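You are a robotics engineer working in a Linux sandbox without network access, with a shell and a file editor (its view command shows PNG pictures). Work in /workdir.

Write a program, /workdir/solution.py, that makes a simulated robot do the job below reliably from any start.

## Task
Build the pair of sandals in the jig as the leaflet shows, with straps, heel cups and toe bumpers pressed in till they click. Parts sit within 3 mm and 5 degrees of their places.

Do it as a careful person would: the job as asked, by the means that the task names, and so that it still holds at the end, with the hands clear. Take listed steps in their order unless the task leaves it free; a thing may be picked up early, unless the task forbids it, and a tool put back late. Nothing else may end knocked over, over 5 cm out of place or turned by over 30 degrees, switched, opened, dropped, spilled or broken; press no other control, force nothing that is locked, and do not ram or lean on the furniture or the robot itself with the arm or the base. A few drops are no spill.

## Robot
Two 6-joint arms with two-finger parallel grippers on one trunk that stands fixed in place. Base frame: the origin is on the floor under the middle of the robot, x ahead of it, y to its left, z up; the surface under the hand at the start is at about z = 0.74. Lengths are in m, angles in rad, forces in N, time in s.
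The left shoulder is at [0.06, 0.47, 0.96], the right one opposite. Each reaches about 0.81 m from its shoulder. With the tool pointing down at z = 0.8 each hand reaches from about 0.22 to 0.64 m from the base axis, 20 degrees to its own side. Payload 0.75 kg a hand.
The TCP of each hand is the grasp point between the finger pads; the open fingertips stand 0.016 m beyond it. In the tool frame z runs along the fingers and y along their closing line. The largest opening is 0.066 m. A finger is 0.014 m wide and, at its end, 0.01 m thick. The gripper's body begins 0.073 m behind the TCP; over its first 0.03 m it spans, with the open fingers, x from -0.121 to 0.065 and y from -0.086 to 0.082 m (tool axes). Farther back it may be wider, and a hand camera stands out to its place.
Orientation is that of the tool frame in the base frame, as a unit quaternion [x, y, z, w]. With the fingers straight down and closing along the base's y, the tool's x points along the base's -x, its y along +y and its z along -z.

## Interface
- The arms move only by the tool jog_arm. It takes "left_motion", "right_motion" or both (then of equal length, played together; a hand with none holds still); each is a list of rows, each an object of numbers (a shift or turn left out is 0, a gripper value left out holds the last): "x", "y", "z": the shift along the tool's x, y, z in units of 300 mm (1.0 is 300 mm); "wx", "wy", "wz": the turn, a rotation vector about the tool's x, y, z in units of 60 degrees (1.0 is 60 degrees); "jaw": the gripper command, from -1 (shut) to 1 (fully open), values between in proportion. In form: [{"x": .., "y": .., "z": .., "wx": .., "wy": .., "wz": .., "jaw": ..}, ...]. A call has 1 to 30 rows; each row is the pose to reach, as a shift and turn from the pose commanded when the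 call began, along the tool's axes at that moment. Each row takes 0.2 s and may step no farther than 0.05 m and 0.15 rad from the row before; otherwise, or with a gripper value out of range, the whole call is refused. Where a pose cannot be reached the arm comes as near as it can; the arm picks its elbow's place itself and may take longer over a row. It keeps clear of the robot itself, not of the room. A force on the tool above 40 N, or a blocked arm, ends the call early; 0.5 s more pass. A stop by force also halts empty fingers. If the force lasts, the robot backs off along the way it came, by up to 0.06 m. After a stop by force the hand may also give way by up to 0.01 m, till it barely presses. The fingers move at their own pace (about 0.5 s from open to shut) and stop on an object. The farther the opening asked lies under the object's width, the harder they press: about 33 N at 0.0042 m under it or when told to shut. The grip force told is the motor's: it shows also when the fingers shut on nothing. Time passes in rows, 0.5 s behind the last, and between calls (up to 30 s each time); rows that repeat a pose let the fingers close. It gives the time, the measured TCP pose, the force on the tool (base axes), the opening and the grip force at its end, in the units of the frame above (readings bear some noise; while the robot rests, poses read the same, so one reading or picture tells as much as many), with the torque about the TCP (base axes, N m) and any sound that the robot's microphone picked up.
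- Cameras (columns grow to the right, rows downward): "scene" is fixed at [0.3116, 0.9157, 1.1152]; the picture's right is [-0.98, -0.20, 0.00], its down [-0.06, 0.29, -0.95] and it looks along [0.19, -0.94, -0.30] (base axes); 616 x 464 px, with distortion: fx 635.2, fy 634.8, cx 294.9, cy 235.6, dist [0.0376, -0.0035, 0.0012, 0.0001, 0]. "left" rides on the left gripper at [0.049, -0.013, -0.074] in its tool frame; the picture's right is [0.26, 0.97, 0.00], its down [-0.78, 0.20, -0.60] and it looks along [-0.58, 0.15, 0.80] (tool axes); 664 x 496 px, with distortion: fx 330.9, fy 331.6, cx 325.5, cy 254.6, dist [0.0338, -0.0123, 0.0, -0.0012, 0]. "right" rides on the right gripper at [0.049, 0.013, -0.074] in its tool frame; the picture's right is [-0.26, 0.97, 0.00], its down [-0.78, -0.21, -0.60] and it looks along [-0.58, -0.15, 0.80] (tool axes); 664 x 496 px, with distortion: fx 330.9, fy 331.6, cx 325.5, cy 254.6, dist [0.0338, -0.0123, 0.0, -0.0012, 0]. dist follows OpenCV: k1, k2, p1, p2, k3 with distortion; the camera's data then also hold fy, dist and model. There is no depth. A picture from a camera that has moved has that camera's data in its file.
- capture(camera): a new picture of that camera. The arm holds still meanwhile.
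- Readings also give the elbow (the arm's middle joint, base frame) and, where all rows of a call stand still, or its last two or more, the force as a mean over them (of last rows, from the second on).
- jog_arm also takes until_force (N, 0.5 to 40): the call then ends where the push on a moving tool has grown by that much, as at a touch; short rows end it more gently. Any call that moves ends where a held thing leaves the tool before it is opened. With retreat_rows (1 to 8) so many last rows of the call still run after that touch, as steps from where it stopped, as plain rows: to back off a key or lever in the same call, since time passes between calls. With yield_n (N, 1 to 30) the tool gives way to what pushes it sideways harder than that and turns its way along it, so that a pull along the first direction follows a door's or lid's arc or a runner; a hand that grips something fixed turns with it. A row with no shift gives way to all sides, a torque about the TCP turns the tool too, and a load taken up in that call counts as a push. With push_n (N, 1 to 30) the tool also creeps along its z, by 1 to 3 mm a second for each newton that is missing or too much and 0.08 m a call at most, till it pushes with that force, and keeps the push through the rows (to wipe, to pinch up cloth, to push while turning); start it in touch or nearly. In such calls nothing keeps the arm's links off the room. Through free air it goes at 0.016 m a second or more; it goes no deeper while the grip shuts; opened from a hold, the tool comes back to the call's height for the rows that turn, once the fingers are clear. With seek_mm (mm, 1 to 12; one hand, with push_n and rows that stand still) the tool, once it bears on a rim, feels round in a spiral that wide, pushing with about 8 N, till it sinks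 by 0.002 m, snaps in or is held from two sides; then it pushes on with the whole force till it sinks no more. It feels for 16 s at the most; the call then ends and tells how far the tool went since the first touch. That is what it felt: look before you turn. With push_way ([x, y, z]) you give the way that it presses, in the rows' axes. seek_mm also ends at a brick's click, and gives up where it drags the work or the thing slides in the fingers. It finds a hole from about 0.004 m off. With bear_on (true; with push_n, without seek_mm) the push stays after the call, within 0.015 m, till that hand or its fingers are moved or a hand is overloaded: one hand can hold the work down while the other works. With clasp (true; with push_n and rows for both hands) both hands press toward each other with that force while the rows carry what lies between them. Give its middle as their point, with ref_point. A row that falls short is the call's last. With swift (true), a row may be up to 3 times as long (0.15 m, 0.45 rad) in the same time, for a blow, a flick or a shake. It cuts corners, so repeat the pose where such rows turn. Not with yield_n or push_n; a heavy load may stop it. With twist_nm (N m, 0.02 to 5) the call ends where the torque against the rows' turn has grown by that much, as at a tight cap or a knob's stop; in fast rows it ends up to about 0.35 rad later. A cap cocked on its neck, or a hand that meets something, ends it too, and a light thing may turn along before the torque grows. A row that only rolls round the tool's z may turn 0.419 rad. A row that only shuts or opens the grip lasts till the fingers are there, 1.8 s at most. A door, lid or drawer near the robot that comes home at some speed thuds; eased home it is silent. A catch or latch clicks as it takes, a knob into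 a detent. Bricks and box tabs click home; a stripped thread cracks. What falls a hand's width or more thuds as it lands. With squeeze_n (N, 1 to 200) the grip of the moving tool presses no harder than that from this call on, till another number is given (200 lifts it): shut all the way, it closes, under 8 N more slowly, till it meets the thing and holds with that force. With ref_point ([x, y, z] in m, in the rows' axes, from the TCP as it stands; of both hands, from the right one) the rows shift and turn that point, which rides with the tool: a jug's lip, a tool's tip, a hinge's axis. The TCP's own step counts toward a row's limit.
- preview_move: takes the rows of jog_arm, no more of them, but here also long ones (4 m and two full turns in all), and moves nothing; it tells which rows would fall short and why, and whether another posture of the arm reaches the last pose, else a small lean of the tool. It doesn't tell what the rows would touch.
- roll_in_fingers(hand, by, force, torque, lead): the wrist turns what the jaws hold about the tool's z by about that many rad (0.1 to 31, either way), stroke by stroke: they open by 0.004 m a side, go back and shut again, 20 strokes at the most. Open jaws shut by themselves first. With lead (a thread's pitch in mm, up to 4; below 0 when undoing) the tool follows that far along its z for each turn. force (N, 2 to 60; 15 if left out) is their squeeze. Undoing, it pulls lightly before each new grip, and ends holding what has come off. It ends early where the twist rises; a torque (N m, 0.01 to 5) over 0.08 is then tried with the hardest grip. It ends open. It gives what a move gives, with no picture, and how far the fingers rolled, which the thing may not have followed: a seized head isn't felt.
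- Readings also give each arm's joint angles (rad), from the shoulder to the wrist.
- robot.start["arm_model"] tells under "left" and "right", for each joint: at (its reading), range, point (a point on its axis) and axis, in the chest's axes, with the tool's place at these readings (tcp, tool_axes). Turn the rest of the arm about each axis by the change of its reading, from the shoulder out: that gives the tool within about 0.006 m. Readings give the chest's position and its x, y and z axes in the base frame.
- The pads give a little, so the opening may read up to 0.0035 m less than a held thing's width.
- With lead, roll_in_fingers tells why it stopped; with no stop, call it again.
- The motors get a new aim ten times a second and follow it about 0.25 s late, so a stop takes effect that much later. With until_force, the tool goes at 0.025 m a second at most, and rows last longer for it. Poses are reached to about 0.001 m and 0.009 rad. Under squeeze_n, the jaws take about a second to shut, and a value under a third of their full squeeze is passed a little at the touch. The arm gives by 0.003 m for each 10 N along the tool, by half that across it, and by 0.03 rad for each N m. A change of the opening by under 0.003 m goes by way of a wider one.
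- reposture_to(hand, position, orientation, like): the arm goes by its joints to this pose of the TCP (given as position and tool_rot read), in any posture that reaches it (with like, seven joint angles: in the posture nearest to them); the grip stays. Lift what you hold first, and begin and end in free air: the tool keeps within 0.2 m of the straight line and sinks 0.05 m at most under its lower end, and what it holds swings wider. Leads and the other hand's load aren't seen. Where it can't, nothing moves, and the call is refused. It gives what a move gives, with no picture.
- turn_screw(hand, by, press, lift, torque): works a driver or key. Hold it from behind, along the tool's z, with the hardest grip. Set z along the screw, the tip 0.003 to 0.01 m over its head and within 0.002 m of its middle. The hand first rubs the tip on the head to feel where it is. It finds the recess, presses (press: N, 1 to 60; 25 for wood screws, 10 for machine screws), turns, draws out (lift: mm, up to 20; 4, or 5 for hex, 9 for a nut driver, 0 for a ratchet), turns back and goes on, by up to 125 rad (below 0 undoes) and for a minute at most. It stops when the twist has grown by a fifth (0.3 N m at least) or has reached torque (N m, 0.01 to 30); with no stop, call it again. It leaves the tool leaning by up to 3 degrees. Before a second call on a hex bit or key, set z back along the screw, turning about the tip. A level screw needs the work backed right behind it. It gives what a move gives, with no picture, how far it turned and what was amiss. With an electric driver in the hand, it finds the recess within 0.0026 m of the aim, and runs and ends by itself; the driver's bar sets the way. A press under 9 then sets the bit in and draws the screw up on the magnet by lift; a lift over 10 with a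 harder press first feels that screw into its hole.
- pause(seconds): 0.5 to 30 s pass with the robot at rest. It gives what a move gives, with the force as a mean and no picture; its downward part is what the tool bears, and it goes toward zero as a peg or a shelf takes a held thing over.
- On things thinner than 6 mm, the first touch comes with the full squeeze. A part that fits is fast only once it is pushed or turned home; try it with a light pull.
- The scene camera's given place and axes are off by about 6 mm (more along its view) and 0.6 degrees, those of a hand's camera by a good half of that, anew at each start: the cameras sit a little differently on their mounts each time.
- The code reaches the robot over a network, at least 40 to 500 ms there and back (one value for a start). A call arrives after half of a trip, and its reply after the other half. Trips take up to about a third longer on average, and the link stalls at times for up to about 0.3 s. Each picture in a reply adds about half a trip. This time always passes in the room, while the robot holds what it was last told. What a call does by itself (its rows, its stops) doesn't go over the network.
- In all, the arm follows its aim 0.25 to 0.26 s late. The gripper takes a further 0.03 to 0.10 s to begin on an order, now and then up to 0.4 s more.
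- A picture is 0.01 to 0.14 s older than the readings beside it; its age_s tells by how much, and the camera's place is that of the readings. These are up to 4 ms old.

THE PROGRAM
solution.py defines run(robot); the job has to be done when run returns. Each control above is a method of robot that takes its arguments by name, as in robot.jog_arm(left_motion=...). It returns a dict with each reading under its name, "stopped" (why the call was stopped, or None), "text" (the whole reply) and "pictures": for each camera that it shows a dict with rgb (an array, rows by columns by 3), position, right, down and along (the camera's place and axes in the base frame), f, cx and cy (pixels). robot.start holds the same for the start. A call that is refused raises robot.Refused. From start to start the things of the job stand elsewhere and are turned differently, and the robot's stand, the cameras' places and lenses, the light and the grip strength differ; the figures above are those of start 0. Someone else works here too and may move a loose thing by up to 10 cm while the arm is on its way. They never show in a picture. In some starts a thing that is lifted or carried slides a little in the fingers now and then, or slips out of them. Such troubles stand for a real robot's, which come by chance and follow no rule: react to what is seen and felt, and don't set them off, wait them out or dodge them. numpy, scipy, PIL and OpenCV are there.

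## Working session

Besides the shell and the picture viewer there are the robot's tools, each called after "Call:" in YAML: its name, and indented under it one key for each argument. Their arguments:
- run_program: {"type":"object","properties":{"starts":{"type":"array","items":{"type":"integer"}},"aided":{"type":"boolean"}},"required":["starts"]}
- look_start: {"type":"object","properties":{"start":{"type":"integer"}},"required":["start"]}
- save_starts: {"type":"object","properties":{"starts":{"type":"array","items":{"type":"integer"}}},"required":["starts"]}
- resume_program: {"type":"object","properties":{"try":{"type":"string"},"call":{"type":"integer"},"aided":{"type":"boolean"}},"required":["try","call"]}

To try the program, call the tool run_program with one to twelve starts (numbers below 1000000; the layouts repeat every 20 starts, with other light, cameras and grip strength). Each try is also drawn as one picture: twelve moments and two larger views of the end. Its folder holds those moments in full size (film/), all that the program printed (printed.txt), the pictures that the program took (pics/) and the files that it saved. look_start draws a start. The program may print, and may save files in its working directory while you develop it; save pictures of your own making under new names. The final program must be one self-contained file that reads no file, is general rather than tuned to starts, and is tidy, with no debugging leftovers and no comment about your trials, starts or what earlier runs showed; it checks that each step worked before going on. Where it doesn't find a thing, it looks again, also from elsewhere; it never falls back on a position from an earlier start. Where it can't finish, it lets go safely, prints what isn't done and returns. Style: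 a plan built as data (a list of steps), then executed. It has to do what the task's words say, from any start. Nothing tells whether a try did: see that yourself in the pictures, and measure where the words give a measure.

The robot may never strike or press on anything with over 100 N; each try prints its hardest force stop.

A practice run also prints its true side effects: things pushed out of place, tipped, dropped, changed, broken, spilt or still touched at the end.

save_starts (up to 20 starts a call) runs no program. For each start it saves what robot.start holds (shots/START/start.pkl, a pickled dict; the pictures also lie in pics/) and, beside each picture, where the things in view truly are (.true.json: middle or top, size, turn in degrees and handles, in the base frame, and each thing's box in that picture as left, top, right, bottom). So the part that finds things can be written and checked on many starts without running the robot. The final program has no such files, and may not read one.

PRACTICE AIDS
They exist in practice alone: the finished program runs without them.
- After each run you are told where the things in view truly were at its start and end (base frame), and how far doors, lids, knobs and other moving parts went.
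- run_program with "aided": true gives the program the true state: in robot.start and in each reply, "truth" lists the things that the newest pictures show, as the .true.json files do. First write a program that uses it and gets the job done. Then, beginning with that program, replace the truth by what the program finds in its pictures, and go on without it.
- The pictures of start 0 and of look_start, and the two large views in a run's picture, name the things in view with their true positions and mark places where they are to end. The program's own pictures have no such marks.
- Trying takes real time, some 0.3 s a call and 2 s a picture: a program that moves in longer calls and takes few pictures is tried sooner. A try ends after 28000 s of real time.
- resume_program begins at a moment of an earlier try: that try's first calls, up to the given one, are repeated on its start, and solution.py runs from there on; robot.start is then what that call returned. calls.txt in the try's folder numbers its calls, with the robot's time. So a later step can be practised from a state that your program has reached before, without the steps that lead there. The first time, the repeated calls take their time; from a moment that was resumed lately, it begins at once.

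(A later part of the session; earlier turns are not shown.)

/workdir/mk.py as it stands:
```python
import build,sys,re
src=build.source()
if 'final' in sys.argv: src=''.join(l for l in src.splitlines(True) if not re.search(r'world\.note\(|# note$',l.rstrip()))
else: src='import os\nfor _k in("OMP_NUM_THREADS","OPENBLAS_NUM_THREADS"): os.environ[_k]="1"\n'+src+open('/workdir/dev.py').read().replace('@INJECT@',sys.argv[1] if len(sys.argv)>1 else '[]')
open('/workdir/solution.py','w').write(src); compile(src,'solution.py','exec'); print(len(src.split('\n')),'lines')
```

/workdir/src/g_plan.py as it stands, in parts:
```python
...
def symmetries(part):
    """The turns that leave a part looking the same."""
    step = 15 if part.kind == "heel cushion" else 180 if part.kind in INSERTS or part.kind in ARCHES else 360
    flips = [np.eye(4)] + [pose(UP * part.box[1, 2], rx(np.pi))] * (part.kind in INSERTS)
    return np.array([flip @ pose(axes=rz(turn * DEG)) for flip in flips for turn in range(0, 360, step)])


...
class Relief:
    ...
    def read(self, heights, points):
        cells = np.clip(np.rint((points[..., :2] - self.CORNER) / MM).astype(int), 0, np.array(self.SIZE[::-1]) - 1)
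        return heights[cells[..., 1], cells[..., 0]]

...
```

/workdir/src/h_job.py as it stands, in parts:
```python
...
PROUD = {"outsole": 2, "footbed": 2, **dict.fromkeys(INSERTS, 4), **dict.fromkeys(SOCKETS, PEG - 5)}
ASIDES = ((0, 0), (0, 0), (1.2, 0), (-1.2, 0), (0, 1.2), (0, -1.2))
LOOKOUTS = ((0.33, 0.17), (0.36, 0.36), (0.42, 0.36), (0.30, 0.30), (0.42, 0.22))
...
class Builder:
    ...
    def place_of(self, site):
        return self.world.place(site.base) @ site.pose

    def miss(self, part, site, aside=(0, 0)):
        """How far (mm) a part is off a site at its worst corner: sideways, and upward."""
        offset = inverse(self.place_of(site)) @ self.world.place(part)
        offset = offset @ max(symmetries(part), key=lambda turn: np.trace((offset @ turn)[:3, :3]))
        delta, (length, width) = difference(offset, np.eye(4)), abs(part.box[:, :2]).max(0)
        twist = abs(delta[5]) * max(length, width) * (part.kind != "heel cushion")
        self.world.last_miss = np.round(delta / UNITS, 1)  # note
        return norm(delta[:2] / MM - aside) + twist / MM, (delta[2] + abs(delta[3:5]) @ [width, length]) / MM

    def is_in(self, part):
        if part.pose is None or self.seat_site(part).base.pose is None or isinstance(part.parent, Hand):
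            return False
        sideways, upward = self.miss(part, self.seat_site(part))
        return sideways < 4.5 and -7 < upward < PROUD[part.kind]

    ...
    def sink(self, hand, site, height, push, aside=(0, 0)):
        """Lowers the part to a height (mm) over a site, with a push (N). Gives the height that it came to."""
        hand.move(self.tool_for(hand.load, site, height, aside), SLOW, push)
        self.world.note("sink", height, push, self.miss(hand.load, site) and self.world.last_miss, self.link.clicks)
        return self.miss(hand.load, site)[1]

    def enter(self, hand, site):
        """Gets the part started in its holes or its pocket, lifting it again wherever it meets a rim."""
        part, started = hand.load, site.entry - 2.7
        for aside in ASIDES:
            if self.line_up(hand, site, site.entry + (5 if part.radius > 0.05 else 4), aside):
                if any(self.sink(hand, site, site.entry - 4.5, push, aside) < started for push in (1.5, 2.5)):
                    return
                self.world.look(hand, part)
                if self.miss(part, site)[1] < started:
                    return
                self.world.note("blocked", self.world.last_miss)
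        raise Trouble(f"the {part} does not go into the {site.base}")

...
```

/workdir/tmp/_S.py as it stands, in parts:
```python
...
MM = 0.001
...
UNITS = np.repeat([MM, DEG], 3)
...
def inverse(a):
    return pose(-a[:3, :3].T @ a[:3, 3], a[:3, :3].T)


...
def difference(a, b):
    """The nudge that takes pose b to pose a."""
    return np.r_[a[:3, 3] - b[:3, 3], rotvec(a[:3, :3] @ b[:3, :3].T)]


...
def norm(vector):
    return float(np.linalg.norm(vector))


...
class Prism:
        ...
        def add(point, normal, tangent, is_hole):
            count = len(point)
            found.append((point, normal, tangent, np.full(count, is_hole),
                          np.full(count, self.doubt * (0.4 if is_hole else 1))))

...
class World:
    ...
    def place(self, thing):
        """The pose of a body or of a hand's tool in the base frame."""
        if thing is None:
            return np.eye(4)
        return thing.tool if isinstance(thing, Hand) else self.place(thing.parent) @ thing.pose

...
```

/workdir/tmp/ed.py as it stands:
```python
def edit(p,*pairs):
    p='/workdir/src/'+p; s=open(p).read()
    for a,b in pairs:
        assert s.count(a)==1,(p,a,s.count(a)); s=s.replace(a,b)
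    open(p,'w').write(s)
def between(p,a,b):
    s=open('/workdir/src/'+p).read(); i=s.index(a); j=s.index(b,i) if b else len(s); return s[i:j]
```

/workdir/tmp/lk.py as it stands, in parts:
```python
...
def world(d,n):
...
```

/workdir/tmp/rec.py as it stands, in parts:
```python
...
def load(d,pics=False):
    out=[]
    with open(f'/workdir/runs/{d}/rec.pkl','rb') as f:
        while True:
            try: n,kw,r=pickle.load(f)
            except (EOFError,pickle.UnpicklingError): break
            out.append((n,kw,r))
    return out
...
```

Call:
run_program:
  starts: [4,10]
  aided: true

```text
start 4: the program ran to its end; ended at 1063 s after 506 calls; force stops 0; side effects: none; picture: runs/019_start4/film.png
truly, at the start (base frame, m): left outsole middle [0.489, 0.149, 0.746], turned 4.0 degrees; left footbed middle [0.496, 0.268, 0.746], turned -5.0 degrees; heel cushion middle [0.356, 0.262, 0.75], turned -23.0 degrees; ball cushion middle [0.459, 0.361, 0.75], turned -21.0 degrees; shank middle [0.559, 0.366, 0.747], turned -14.0 degrees; right outsole middle [0.507, -0.221, 0.746], turned 0.0 degrees; right footbed middle [0.437, -0.356, 0.746], turned -12.0 degrees; heel cushion middle [0.438, -0.493, 0.75], turned 9.0 degrees; ball cushion middle [0.579, -0.432, 0.75], turned 9.0 degrees; shank middle [0.534, -0.471, 0.747], turned 2.0 degrees; heel cup middle [0.64, -0.007, 0.77], turned 0.0 degrees; toe bumper middle [0.64, 0.076, 0.762], turned 0.0 degrees; instep strap middle [0.64, 0.159, 0.777], turned 0.0 degrees; middle strap middle [0.64, 0.242, 0.772], turned 0.0 degrees; toe strap middle [0.64, 0.325, 0.768], turned 0.0 degrees; heel cup middle [0.64, -0.093, 0.77], turned 0.0 degrees
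truly, at the end (base frame, m): left outsole middle [0.465, 0.01, 0.751], turned 0.0 degrees; left footbed middle [0.465, 0.009, 0.763], turned 0.0 degrees; heel cushion middle [0.4, 0.012, 0.76], turned -22.0 degrees; ball cushion middle [0.501, 0.009, 0.76], turned 1.0 degrees; right outsole middle [0.464, -0.11, 0.751], turned 0.0 degrees; right footbed middle [0.464, -0.111, 0.763], turned 0.0 degrees; heel cushion middle [0.4, -0.112, 0.76], turned 2.0 degrees; ball cushion middle [0.501, -0.111, 0.76], turned -1.0 degrees; heel cup middle [0.378, 0.011, 0.777], turned 0.0 degrees; toe bumper middle [0.551, 0.006, 0.769], turned 0.0 degrees; instep strap middle [0.451, 0.012, 0.784], turned 0.0 degrees; middle strap middle [0.483, 0.011, 0.779], turned 0.0 degrees; toe strap middle [0.515, 0.008, 0.774], turned 0.0 degrees; heel cup middle [0.378, -0.112, 0.777], turned 0.0 degrees; toe bumper middle [0.551, -0.106, 0.769], turned -1.0 degrees; instep strap middle [0.451, -0.113, 0.784], turned -1.0 degrees
Both sandals are built.
calls 506 pics 148 real 1037 cpu 120

start 10: the program ran to its end; ended at 1132 s after 541 calls; force stops 0; side effects: none; picture: runs/019_start10/film.png
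truly, at the start (base frame, m): left outsole middle [0.511, 0.129, 0.746], turned 3.0 degrees; left footbed middle [0.48, 0.259, 0.746], turned 7.0 degrees; heel cushion middle [0.455, 0.357, 0.75], turned 4.0 degrees; ball cushion middle [0.501, 0.388, 0.75], turned -25.0 degrees; shank middle [0.585, 0.375, 0.747], turned 18.0 degrees; right outsole middle [0.433, -0.226, 0.746], turned -4.0 degrees; right footbed middle [0.451, -0.369, 0.746], turned 2.0 degrees; heel cushion middle [0.431, -0.47, 0.75], turned 5.0 degrees; ball cushion middle [0.539, -0.479, 0.75], turned 11.0 degrees; shank middle [0.482, -0.48, 0.747], turned 29.0 degrees; heel cup middle [0.64, -0.007, 0.77], turned 0.0 degrees; toe bumper middle [0.64, 0.076, 0.762], turned 0.0 degrees; instep strap middle [0.64, 0.159, 0.777], turned 0.0 degrees; middle strap middle [0.64, 0.242, 0.772], turned 0.0 degrees; toe strap middle [0.64, 0.325, 0.768], turned 0.0 degrees; heel cup middle [0.64, -0.093, 0.77], turned 0.0 degrees
truly, at the end (base frame, m): left outsole middle [0.464, 0.01, 0.751], turned 0.0 degrees; left footbed middle [0.464, 0.01, 0.763], turned 0.0 degrees; heel cushion middle [0.4, 0.012, 0.76], turned 0.0 degrees; ball cushion middle [0.501, 0.01, 0.76], turned 0.0 degrees; right outsole middle [0.464, -0.11, 0.751], turned 0.0 degrees; right footbed middle [0.464, -0.11, 0.763], turned 0.0 degrees; heel cushion middle [0.399, -0.112, 0.76], turned -1.0 degrees; ball cushion middle [0.501, -0.11, 0.76], turned -1.0 degrees; heel cup middle [0.378, 0.012, 0.777], turned 0.0 degrees; toe bumper middle [0.551, 0.006, 0.769], turned 0.0 degrees; instep strap middle [0.451, 0.013, 0.784], turned 0.0 degrees; middle strap middle [0.483, 0.012, 0.779], turned 0.0 degrees; toe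 strap middle [0.515, 0.009, 0.774], turned 1.0 degrees; heel cup middle [0.378, -0.112, 0.777], turned 0.0 degrees; toe bumper middle [0.551, -0.106, 0.769], turned 0.0 degrees; instep strap middle [0.451, -0.113, 0.784], turned 0.0 degrees
Both sandals are built.
calls 541 pics 151 real 1115 cpu 121
```

View /workdir/runs/019_start4/film.png

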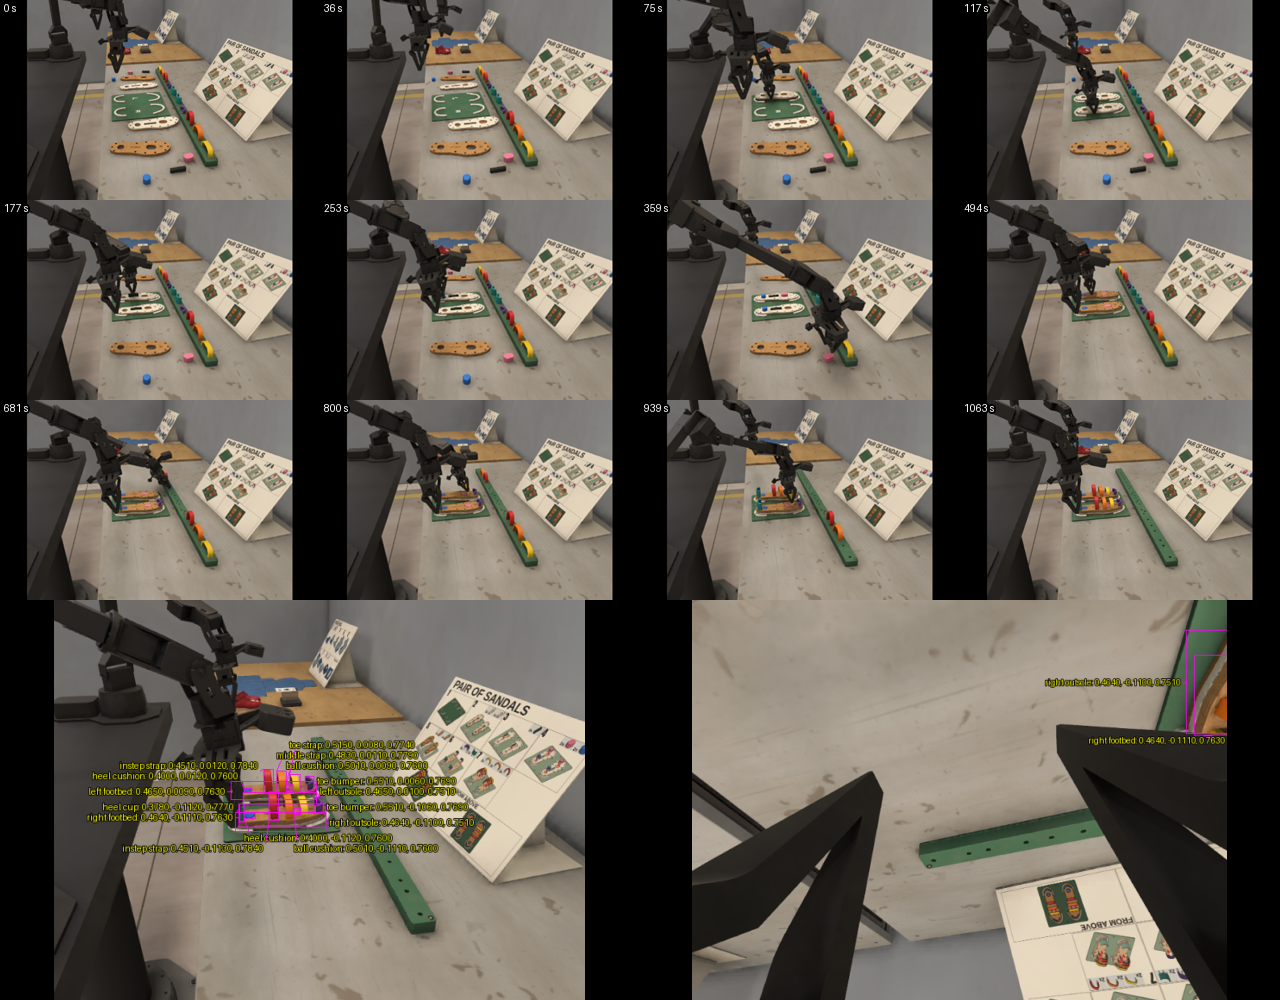

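```bash
cd /workdir; cat > tmp/sum.py <<'EOF'
# per step: calls, reaches, hovers, blocked, sounds, presses
import sys,re,glob
for f in sorted(sum([glob.glob(f'/workdir/runs/{a}*/log.txt') for a in sys.argv[1:]],[])):
    out=[]
    for b in open(f).read().split('== STEP ')[1:]:
        name=b.split('\n')[0].split(); c=lambda w:len(re.findall(w,b))
        if name[0] not in('fit','check'): continue
        t=''.join(w[:2] for w in name[1:-1] or ['CHECK'])+('L' if name[-1]=='1' else 'R')
        x=[f'{k}{c(w)}' for k,w,m in (('r',r'\] reach',2),('h',r'\] hover',2),('B',r'\] blocked',0),('pop','None pop',0),('P',r'\] press',0),('plan',r'\] plan',1),('loc',r'\] located',0),('T','Trouble',0),('INJ','INJECT',0),('F','force on',0),('R','REACH',0),('miss',r'check .* False',0)) if c(w)>m]
        if x: out.append(t+':'+','.join(x))
    print(f.split('/')[-2],*out)
EOF
python tmp/sum.py 019; sed -n '/STEP fit heel cup 1/,/STEP fit toe bumper -1/p' runs/019_start4/log.txt; sed -n '/STEP check -1/,$p' runs/019_start4/log.txt | tail -14
```

```text
019_start10 ouL:h4,B1 shR:h6,B3 hecuL:B1 foR:h4 foL:h3,B1 hecuL:h3,B1 tobuR:h3 tobuL:r3,pop1,P6 mistL:pop1,P1 instL:pop1,P1 instR:r3
019_start4 hecuL:h5,B4 bacuR:h4,B2 hecuL:h4,B1,pop1,P2 tobuR:r3 tobuL:r4,pop1,P3 mistL:r3,pop1,P2 tostR:pop1,P2 mistR:r4
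[267] == STEP fit heel cup 1
[267] plan left heel cup right Hold(contact=(np.float64(12.276012197928743), np.float64(2.1264176319013464), 19), width=np.float64(42.541818305704034), heading=24, cost=48, squeeze=8) (58, 0) cost 130 start 33 end 24 site 0
[270] seen 0.93 [-0.2 -0.   0.   0.  -0.   0.2]
[271] reach [ 0.7  1.1  3.8  0.3 -0.   0. ]
[272] reach [-0.7  2.6  1.6  0.7 -0.2  0.2]
[273] gap 0.0427 0.0425
[274] held 0.92 [ 1.3  0.1  2.2  0.3 -0.5 -0.2]
[275] drawn [-0.5  0.2 26.7] 0.0427
[281] hover 1 [ 0.2 -0.6 19.7 -0.1 -0.2 -0.2] 0.78
[282] sink 13.03 1.5 [ 3.5  1.  17.9  0.6 -0.5 -0.4] 1
[283] sink 13.03 2.5 [ 1.1  1.2 16.   0.4 -0.3 -0.3] 1
[284] blocked [ 1.3  1.1 15.6  0.3 -0.4 -0.1]
[286] hover 0 [-0.6 -0.6 25.8  0.6  1.7 -1.8] 0.45
[290] hover 2 [-0.9  2.7 21.3 -0.2 -0.  -5.5] 0.67
[293] hover 1 [ 0.9 -0.3 21.8  0.3 -0.  -0.2] 0.68
[294] sink 13.03 1.5 [-1.1 -0.9 10.6 -0.3 -0.   0.1] 1
   !! [295] None snap  [-0.2, -1.1, 0.4] [-2.3, -4.8, 9.5]
[295] sink 0 5 [-2.   1.4  0.5  0.1 -0.3  0.2] 2
   !! [296] None pop  [-0.3, -0.3, -0.8] [1.9, 3.9, -3.1]
[297] placed left heel cup [-1.6  1.9  1.2  0.1  0.2 -0.8] 0.9 1
[304] press left heel cup 0.89 [1.7 0.8 5.7]
[305] press left heel cup 0.89 [-0.   1.4  6.7]
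   !! [306] None snap  [-3.4, 5.9, 5.5] [0.2, 1.2, -1.2]
[306]   pushed 5 [-0.7  1.9 -0.7] 2
[307] == STEP fit toe bumper -1
[495] placed right instep strap [ 0.2 -0.2  1.2 -0.1 -0.5 -0.2] 0.72 10
[495] == STEP check -1
[499] check right heel cup True 0.86
[499] check right toe bumper True 0.88
[499] check right instep strap True 0.75
[499] check right middle strap True 0.81
[499] check right toe strap True 0.87
[499] == STEP check 1
[504] check left heel cup True 0.87
[504] check left toe bumper True 0.88
[504] check left instep strap True 0.75
[504] check left middle strap True 0.79
[504] check left toe strap True 0.72
Both sandals are built.
```

```bash
cd /workdir; sed -n '/STEP fit heel cushion 1/,/STEP fit ball cushion 1/p' runs/019_start4/log.txt | cut -c1-110 | tail -n +6;  sed -n '/STEP fit shank -1/,/STEP fit shank 1/p' runs/019_start10/log.txt | cut -c1-110| tail -n +6; grep -A9 'placed left toe bumper' runs/019_start10/log.txt | cut -c1-110
```

```text
[101] held 0.89 [ 0.2 -0.  -0.9  0.   0.  -0. ]
[108] hover 2 [ 0.1 -0.3 10.8 -0.1 -0.  -0. ] 0.73
[109] sink 2.5 1.5 [ 0.2 -0.4  4.7 -0.3 -0.2 -0.1] 0
[110] sink 2.5 2.5 [ 0.2 -1.4  4.9  0.1 -0.1 -0. ] 0
[111] blocked [ 0.7 -1.1  4.9  0.  -0.1 -0.1]
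[114] hover 1 [ 0.  -0.3 11.1 -0.  -0.3 -0. ] 0.72
[115] sink 2.5 1.5 [ 1.4 -1.5  5.6 -0.4  0.  -0. ] 0
[116] sink 2.5 2.5 [ 1.9 -1.4  5.4 -0.3 -0.5 -0.1] 0
[117] blocked [ 0.8 -1.7  5.5 -0.4 -0.5 -0.2]
[119] hover 0 [ 2.1  0.2 11.4 -0.3 -0.1  0. ] 0.74
[120] sink 2.5 1.5 [ 2.9 -1.1  6.9 -0.4 -0.1  0.1] 0
[121] sink 2.5 2.5 [ 2.5 -1.3  6.4 -0.3 -0.4  0. ] 0
[122] blocked [ 2.3 -1.   6.2 -0.3 -0.4  0. ]
[125] hover 1 [-1.5  0.3 10.7 -0.  -0.1 -0.2] 0.74
[126] sink 2.5 1.5 [ 0.6 -3.2  5.6 -0.5 -0.4 -0.3] 0
[127] sink 2.5 2.5 [ 0.2 -2.7  5.3 -0.5 -0.4 -0.2] 0
[128] blocked [ 0.7 -3.1  6.7 -0.6 -0.5 -0.2]
[132] hover 2 [-0.5  0.7  9.9 -0.  -0.2 -0. ] 0.74
[133] sink 2.5 1.5 [ 0.4 -1.   5.6 -0.2 -0.3 -0.1] 0
[134] sink 2.5 2.5 [ 0.1  1.   1.8 -0.1  0.2 -0.1] 0
[135] sink 0 4 [ 1.2  0.3 -0.3 -0.   0.1  0.2] 0
[137] placed left heel cushion [ 1.7 -0.4 -1.5  0.2  0.   0.2] 0.81 0
[137] == STEP fit ball cushion 1
[82] gap 0.0087 0.01
[83] held 0.6 [ 1.2  0.   0.5 -0.  -0.2  0. ]
[91] hover 3 [-1.   1.1 11.9  1.3  2.8 -1.1] 0.87
[96] hover 3 [ 0.1 -0.  11.3 -0.2  0.  -0. ] 0.61
[97] sink 2.5 1.5 [ 0.2  0.7  6.   0.1 -0.1 -0. ] 0
[98] sink 2.5 2.5 [ 0.4  1.1  6.1  0.2 -0.1 -0. ] 0
[99] blocked [-0.1  0.4  6.1  0.5  0.1 -0.3]
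[101] hover 0 [ 1.   1.2 12.7  0.3 -0.3 -0.1] 0.85
[104] hover 1 [ 0.1  0.2 11.7  0.1 -0.1  0. ] 0.59
[105] sink 2.5 1.5 [-0.1  1.1  6.1  0.  -0.1 -0.1] 0
[106] sink 2.5 2.5 [-0.6  0.9  5.2 -0.1 -0.1  0.3] 0
[107] blocked [-0.4  0.7  5.5  0.1 -0.4  0.3]
[109] hover 0 [ 0.8 -0.2 10.5  0.1 -0.   0. ] 0.57
[110] sink 2.5 1.5 [ 1.   0.5  6.7 -0.2 -0.  -0.1] 0
[111] sink 2.5 2.5 [0.2 1.1 4.9 0.1 0.  0.5] 0
[112] blocked [ 0.3  1.   5.1  0.1 -0.4  0.4]
[115] hover 1 [-1.5  0.3 11.3 -0.3 -3.2 -0.1] 0.53
[116] sink 2.5 1.5 [-1.9  1.   4.1  0.1  0.2  0.4] 0
[117] sink 0 4 [-0.3  1.1  2.8  0.2  0.1  0.3] 0
[118] sink 0 8 [-0.5  1.5  2.1  0.2 -0.1  0.3] 0
[120] placed right shank [0.7 0.8 1.  2.6 1.9 0.3] 0.83 0
[120] == STEP fit shank 1
[380] placed left toe bumper [-0.7  1.1  1.3 -0.3  0.3 -0.1] 0.89 3
[384] press left toe bumper 0.89 [-1.   0.5  4.5]
[385]   pushed 5 [0.4 0.4 0.8] 3
[386]   pushed 10 [ 1.2 -0.2 -0.6] 3
[387]   pushed 16 [0.1 2.1 0.4] 3
[388]   pushed 22 [ 1.4 -0.3 -1. ] 3
[393] press right toe bumper 0.89 [-0.4  2.2  7.8]
[394] press right toe bumper 0.89 [-1.1 -2.3  2.3]
[395] press right toe bumper 0.89 [-1.6 -0.8  6.1]
[396] press right toe bumper 0.89 [-0.5 -0.5  3.6]
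```

```bash
cd /workdir; sed -n '/STEP fit toe bumper 1/,/STEP fit toe strap 1/p' runs/019_start10/log.txt | cut -c1-100 | tail -n +8 | grep -v 'pushed 1'; grep -h 'heard' runs/019_start10/calls.txt | head -3; python - <<'EOF'
import sys; sys.path[:0]=['tmp']; import rec
R=rec.load('019_start10')
print([(i,r.get('heard')) for i,(n,k,r) in enumerate(R) if r.get('heard')])
EOF
```

```text
[370] held 0.87 [ 1.5 -0.4  2.  -0.3 -0.4  0.2]
[371] drawn [-0.7 -0.5 28.1] 0.0438
[376] hover 0 [ 0.2 -0.7 22.1  0.2  0.1  0.1] 0.76
   !! [377] None pop  [0.6, -1.4, 2.1] [1.2, 0.4, -0.3]
[377] sink 13.03 1.5 [-1.1  1.2  9.1  0.2  0.   0.1] 2
   !! [378] None snap  [-5.4, 3.7, 9.7] [1.4, 0.8, -1.1]
[378] sink 0 5 [ 0.2  1.2  1.1 -0.2 -0.1  0.2] 3
[380] placed left toe bumper [-0.7  1.1  1.3 -0.3  0.3 -0.1] 0.89 3
[384] press left toe bumper 0.89 [-1.   0.5  4.5]
[385]   pushed 5 [0.4 0.4 0.8] 3
[388]   pushed 22 [ 1.4 -0.3 -1. ] 3
[393] press right toe bumper 0.89 [-0.4  2.2  7.8]
[394] press right toe bumper 0.89 [-1.1 -2.3  2.3]
[395] press right toe bumper 0.89 [-1.6 -0.8  6.1]
[396] press right toe bumper 0.89 [-0.5 -0.5  3.6]
[397]   pushed 5 [-0.4  2.3  0.6] 3
[400]   pushed 22 [ 0.  -0.5  0.6] 3
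[405] press left heel cup 0.85 [0.5 0.7 6.9]
   !! [406] None snap  [-3.9, 5.8, 11.1] [3.0, 2.3, -0.7]
[406]   pushed 5 [-0.9  1.7  0.2] 4
[407] == STEP fit toe strap 1
[(299, 'snap'), (329, 'snap'), (359, 'snap'), (377, 'pop'), (378, 'snap'), (406, 'snap'), (423, 'snap'), (440, 'snap'), (441, 'pop'), (446, 'snap'), (461, 'snap'), (462, 'pop'), (467, 'snap'), (488, 'snap'), (506, 'snap'), (528, 'snap')]
```

```bash
cd /workdir/tmp; python - <<'EOF'
from ed import *
p='h_job.py'
edit(p,(between(p,"    def miss(","    def is_in"),'''    def offset(self, part, site):
        """The nudge from a site to the part, in the site's axes."""
        offset = inverse(self.place_of(site)) @ self.world.place(part)
        return difference(offset @ max(symmetries(part), key=lambda turn: np.trace((offset @ turn)[:3, :3])), np.eye(4))

    def miss(self, part, site, aside=(0, 0)):
        """How far (mm) a part is off a site at its worst corner: sideways, and upward."""
        delta, (length, width) = self.offset(part, site), abs(part.box[:, :2]).max(0)
        twist = abs(delta[5]) * max(length, width) * (part.kind != "heel cushion")
        self.world.last_miss = np.round(delta / UNITS, 1)  # note
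        return norm(delta[:2] / MM - aside) + twist / MM, (delta[2] + abs(delta[3:5]) @ [width, length]) / MM

'''),
('''                if any(self.sink(hand, site, site.entry - 4.5, push, aside) < started for push in (1.5, 2.5)):
                    return
''','''                drag = 0
                for push in (1.5, 2, 2):
                    if self.sink(hand, site, site.entry - 4.5, push, np.add(aside, drag)) < started:
                        return
                    drag = np.clip(aside - self.offset(part, site)[:2] / MM, -1.5, 1.5)
'''),
("ASIDES = ((0, 0), (0, 0), (1.2, 0), (-1.2, 0), (0, 1.2), (0, -1.2))","ASIDES = ((0, 0), (0, 0), (-0.9, 0), (0, 0.9), (0, -0.9), (0.9, 0))"))
EOF
cat > end.py <<'EOF'
# end state from the last truth of each part (aided runs)
import sys,glob,numpy as np; import rec
np.set_printoptions(suppress=True,precision=1,linewidth=200)
for f in sorted(sum([glob.glob(f'/workdir/runs/{a}*/rec.pkl') for a in sys.argv[1:]],[])):
    d=f.split('/')[-2]; R=rec.load(d); T={}
    for n,k,r in R[-22:]:
        for t in r.get('truth') or []:
            c=np.array(t['centre']); T[t['name'].replace('left ','').replace('right ',''),1 if c[1]>-.05 else -1]=c
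    Z={'heel cup':.777,'toe bumper':.769,'instep strap':.784,'middle strap':.779,'toe strap':.774}
    print(d,np.array([(T[k,s][2]-z)*1e3 if (k,s) in T else np.nan for k,z in Z.items() for s in (1,-1)]))
EOF
python end.py 019; cd ..; python mk.py
```

```text
019_start10 [ 0.  0.  0. nan  0. nan  0. nan  0. nan]
019_start4 [ 0.  0.  0. nan  0. nan  0. nan  0. nan]
1884 lines
```

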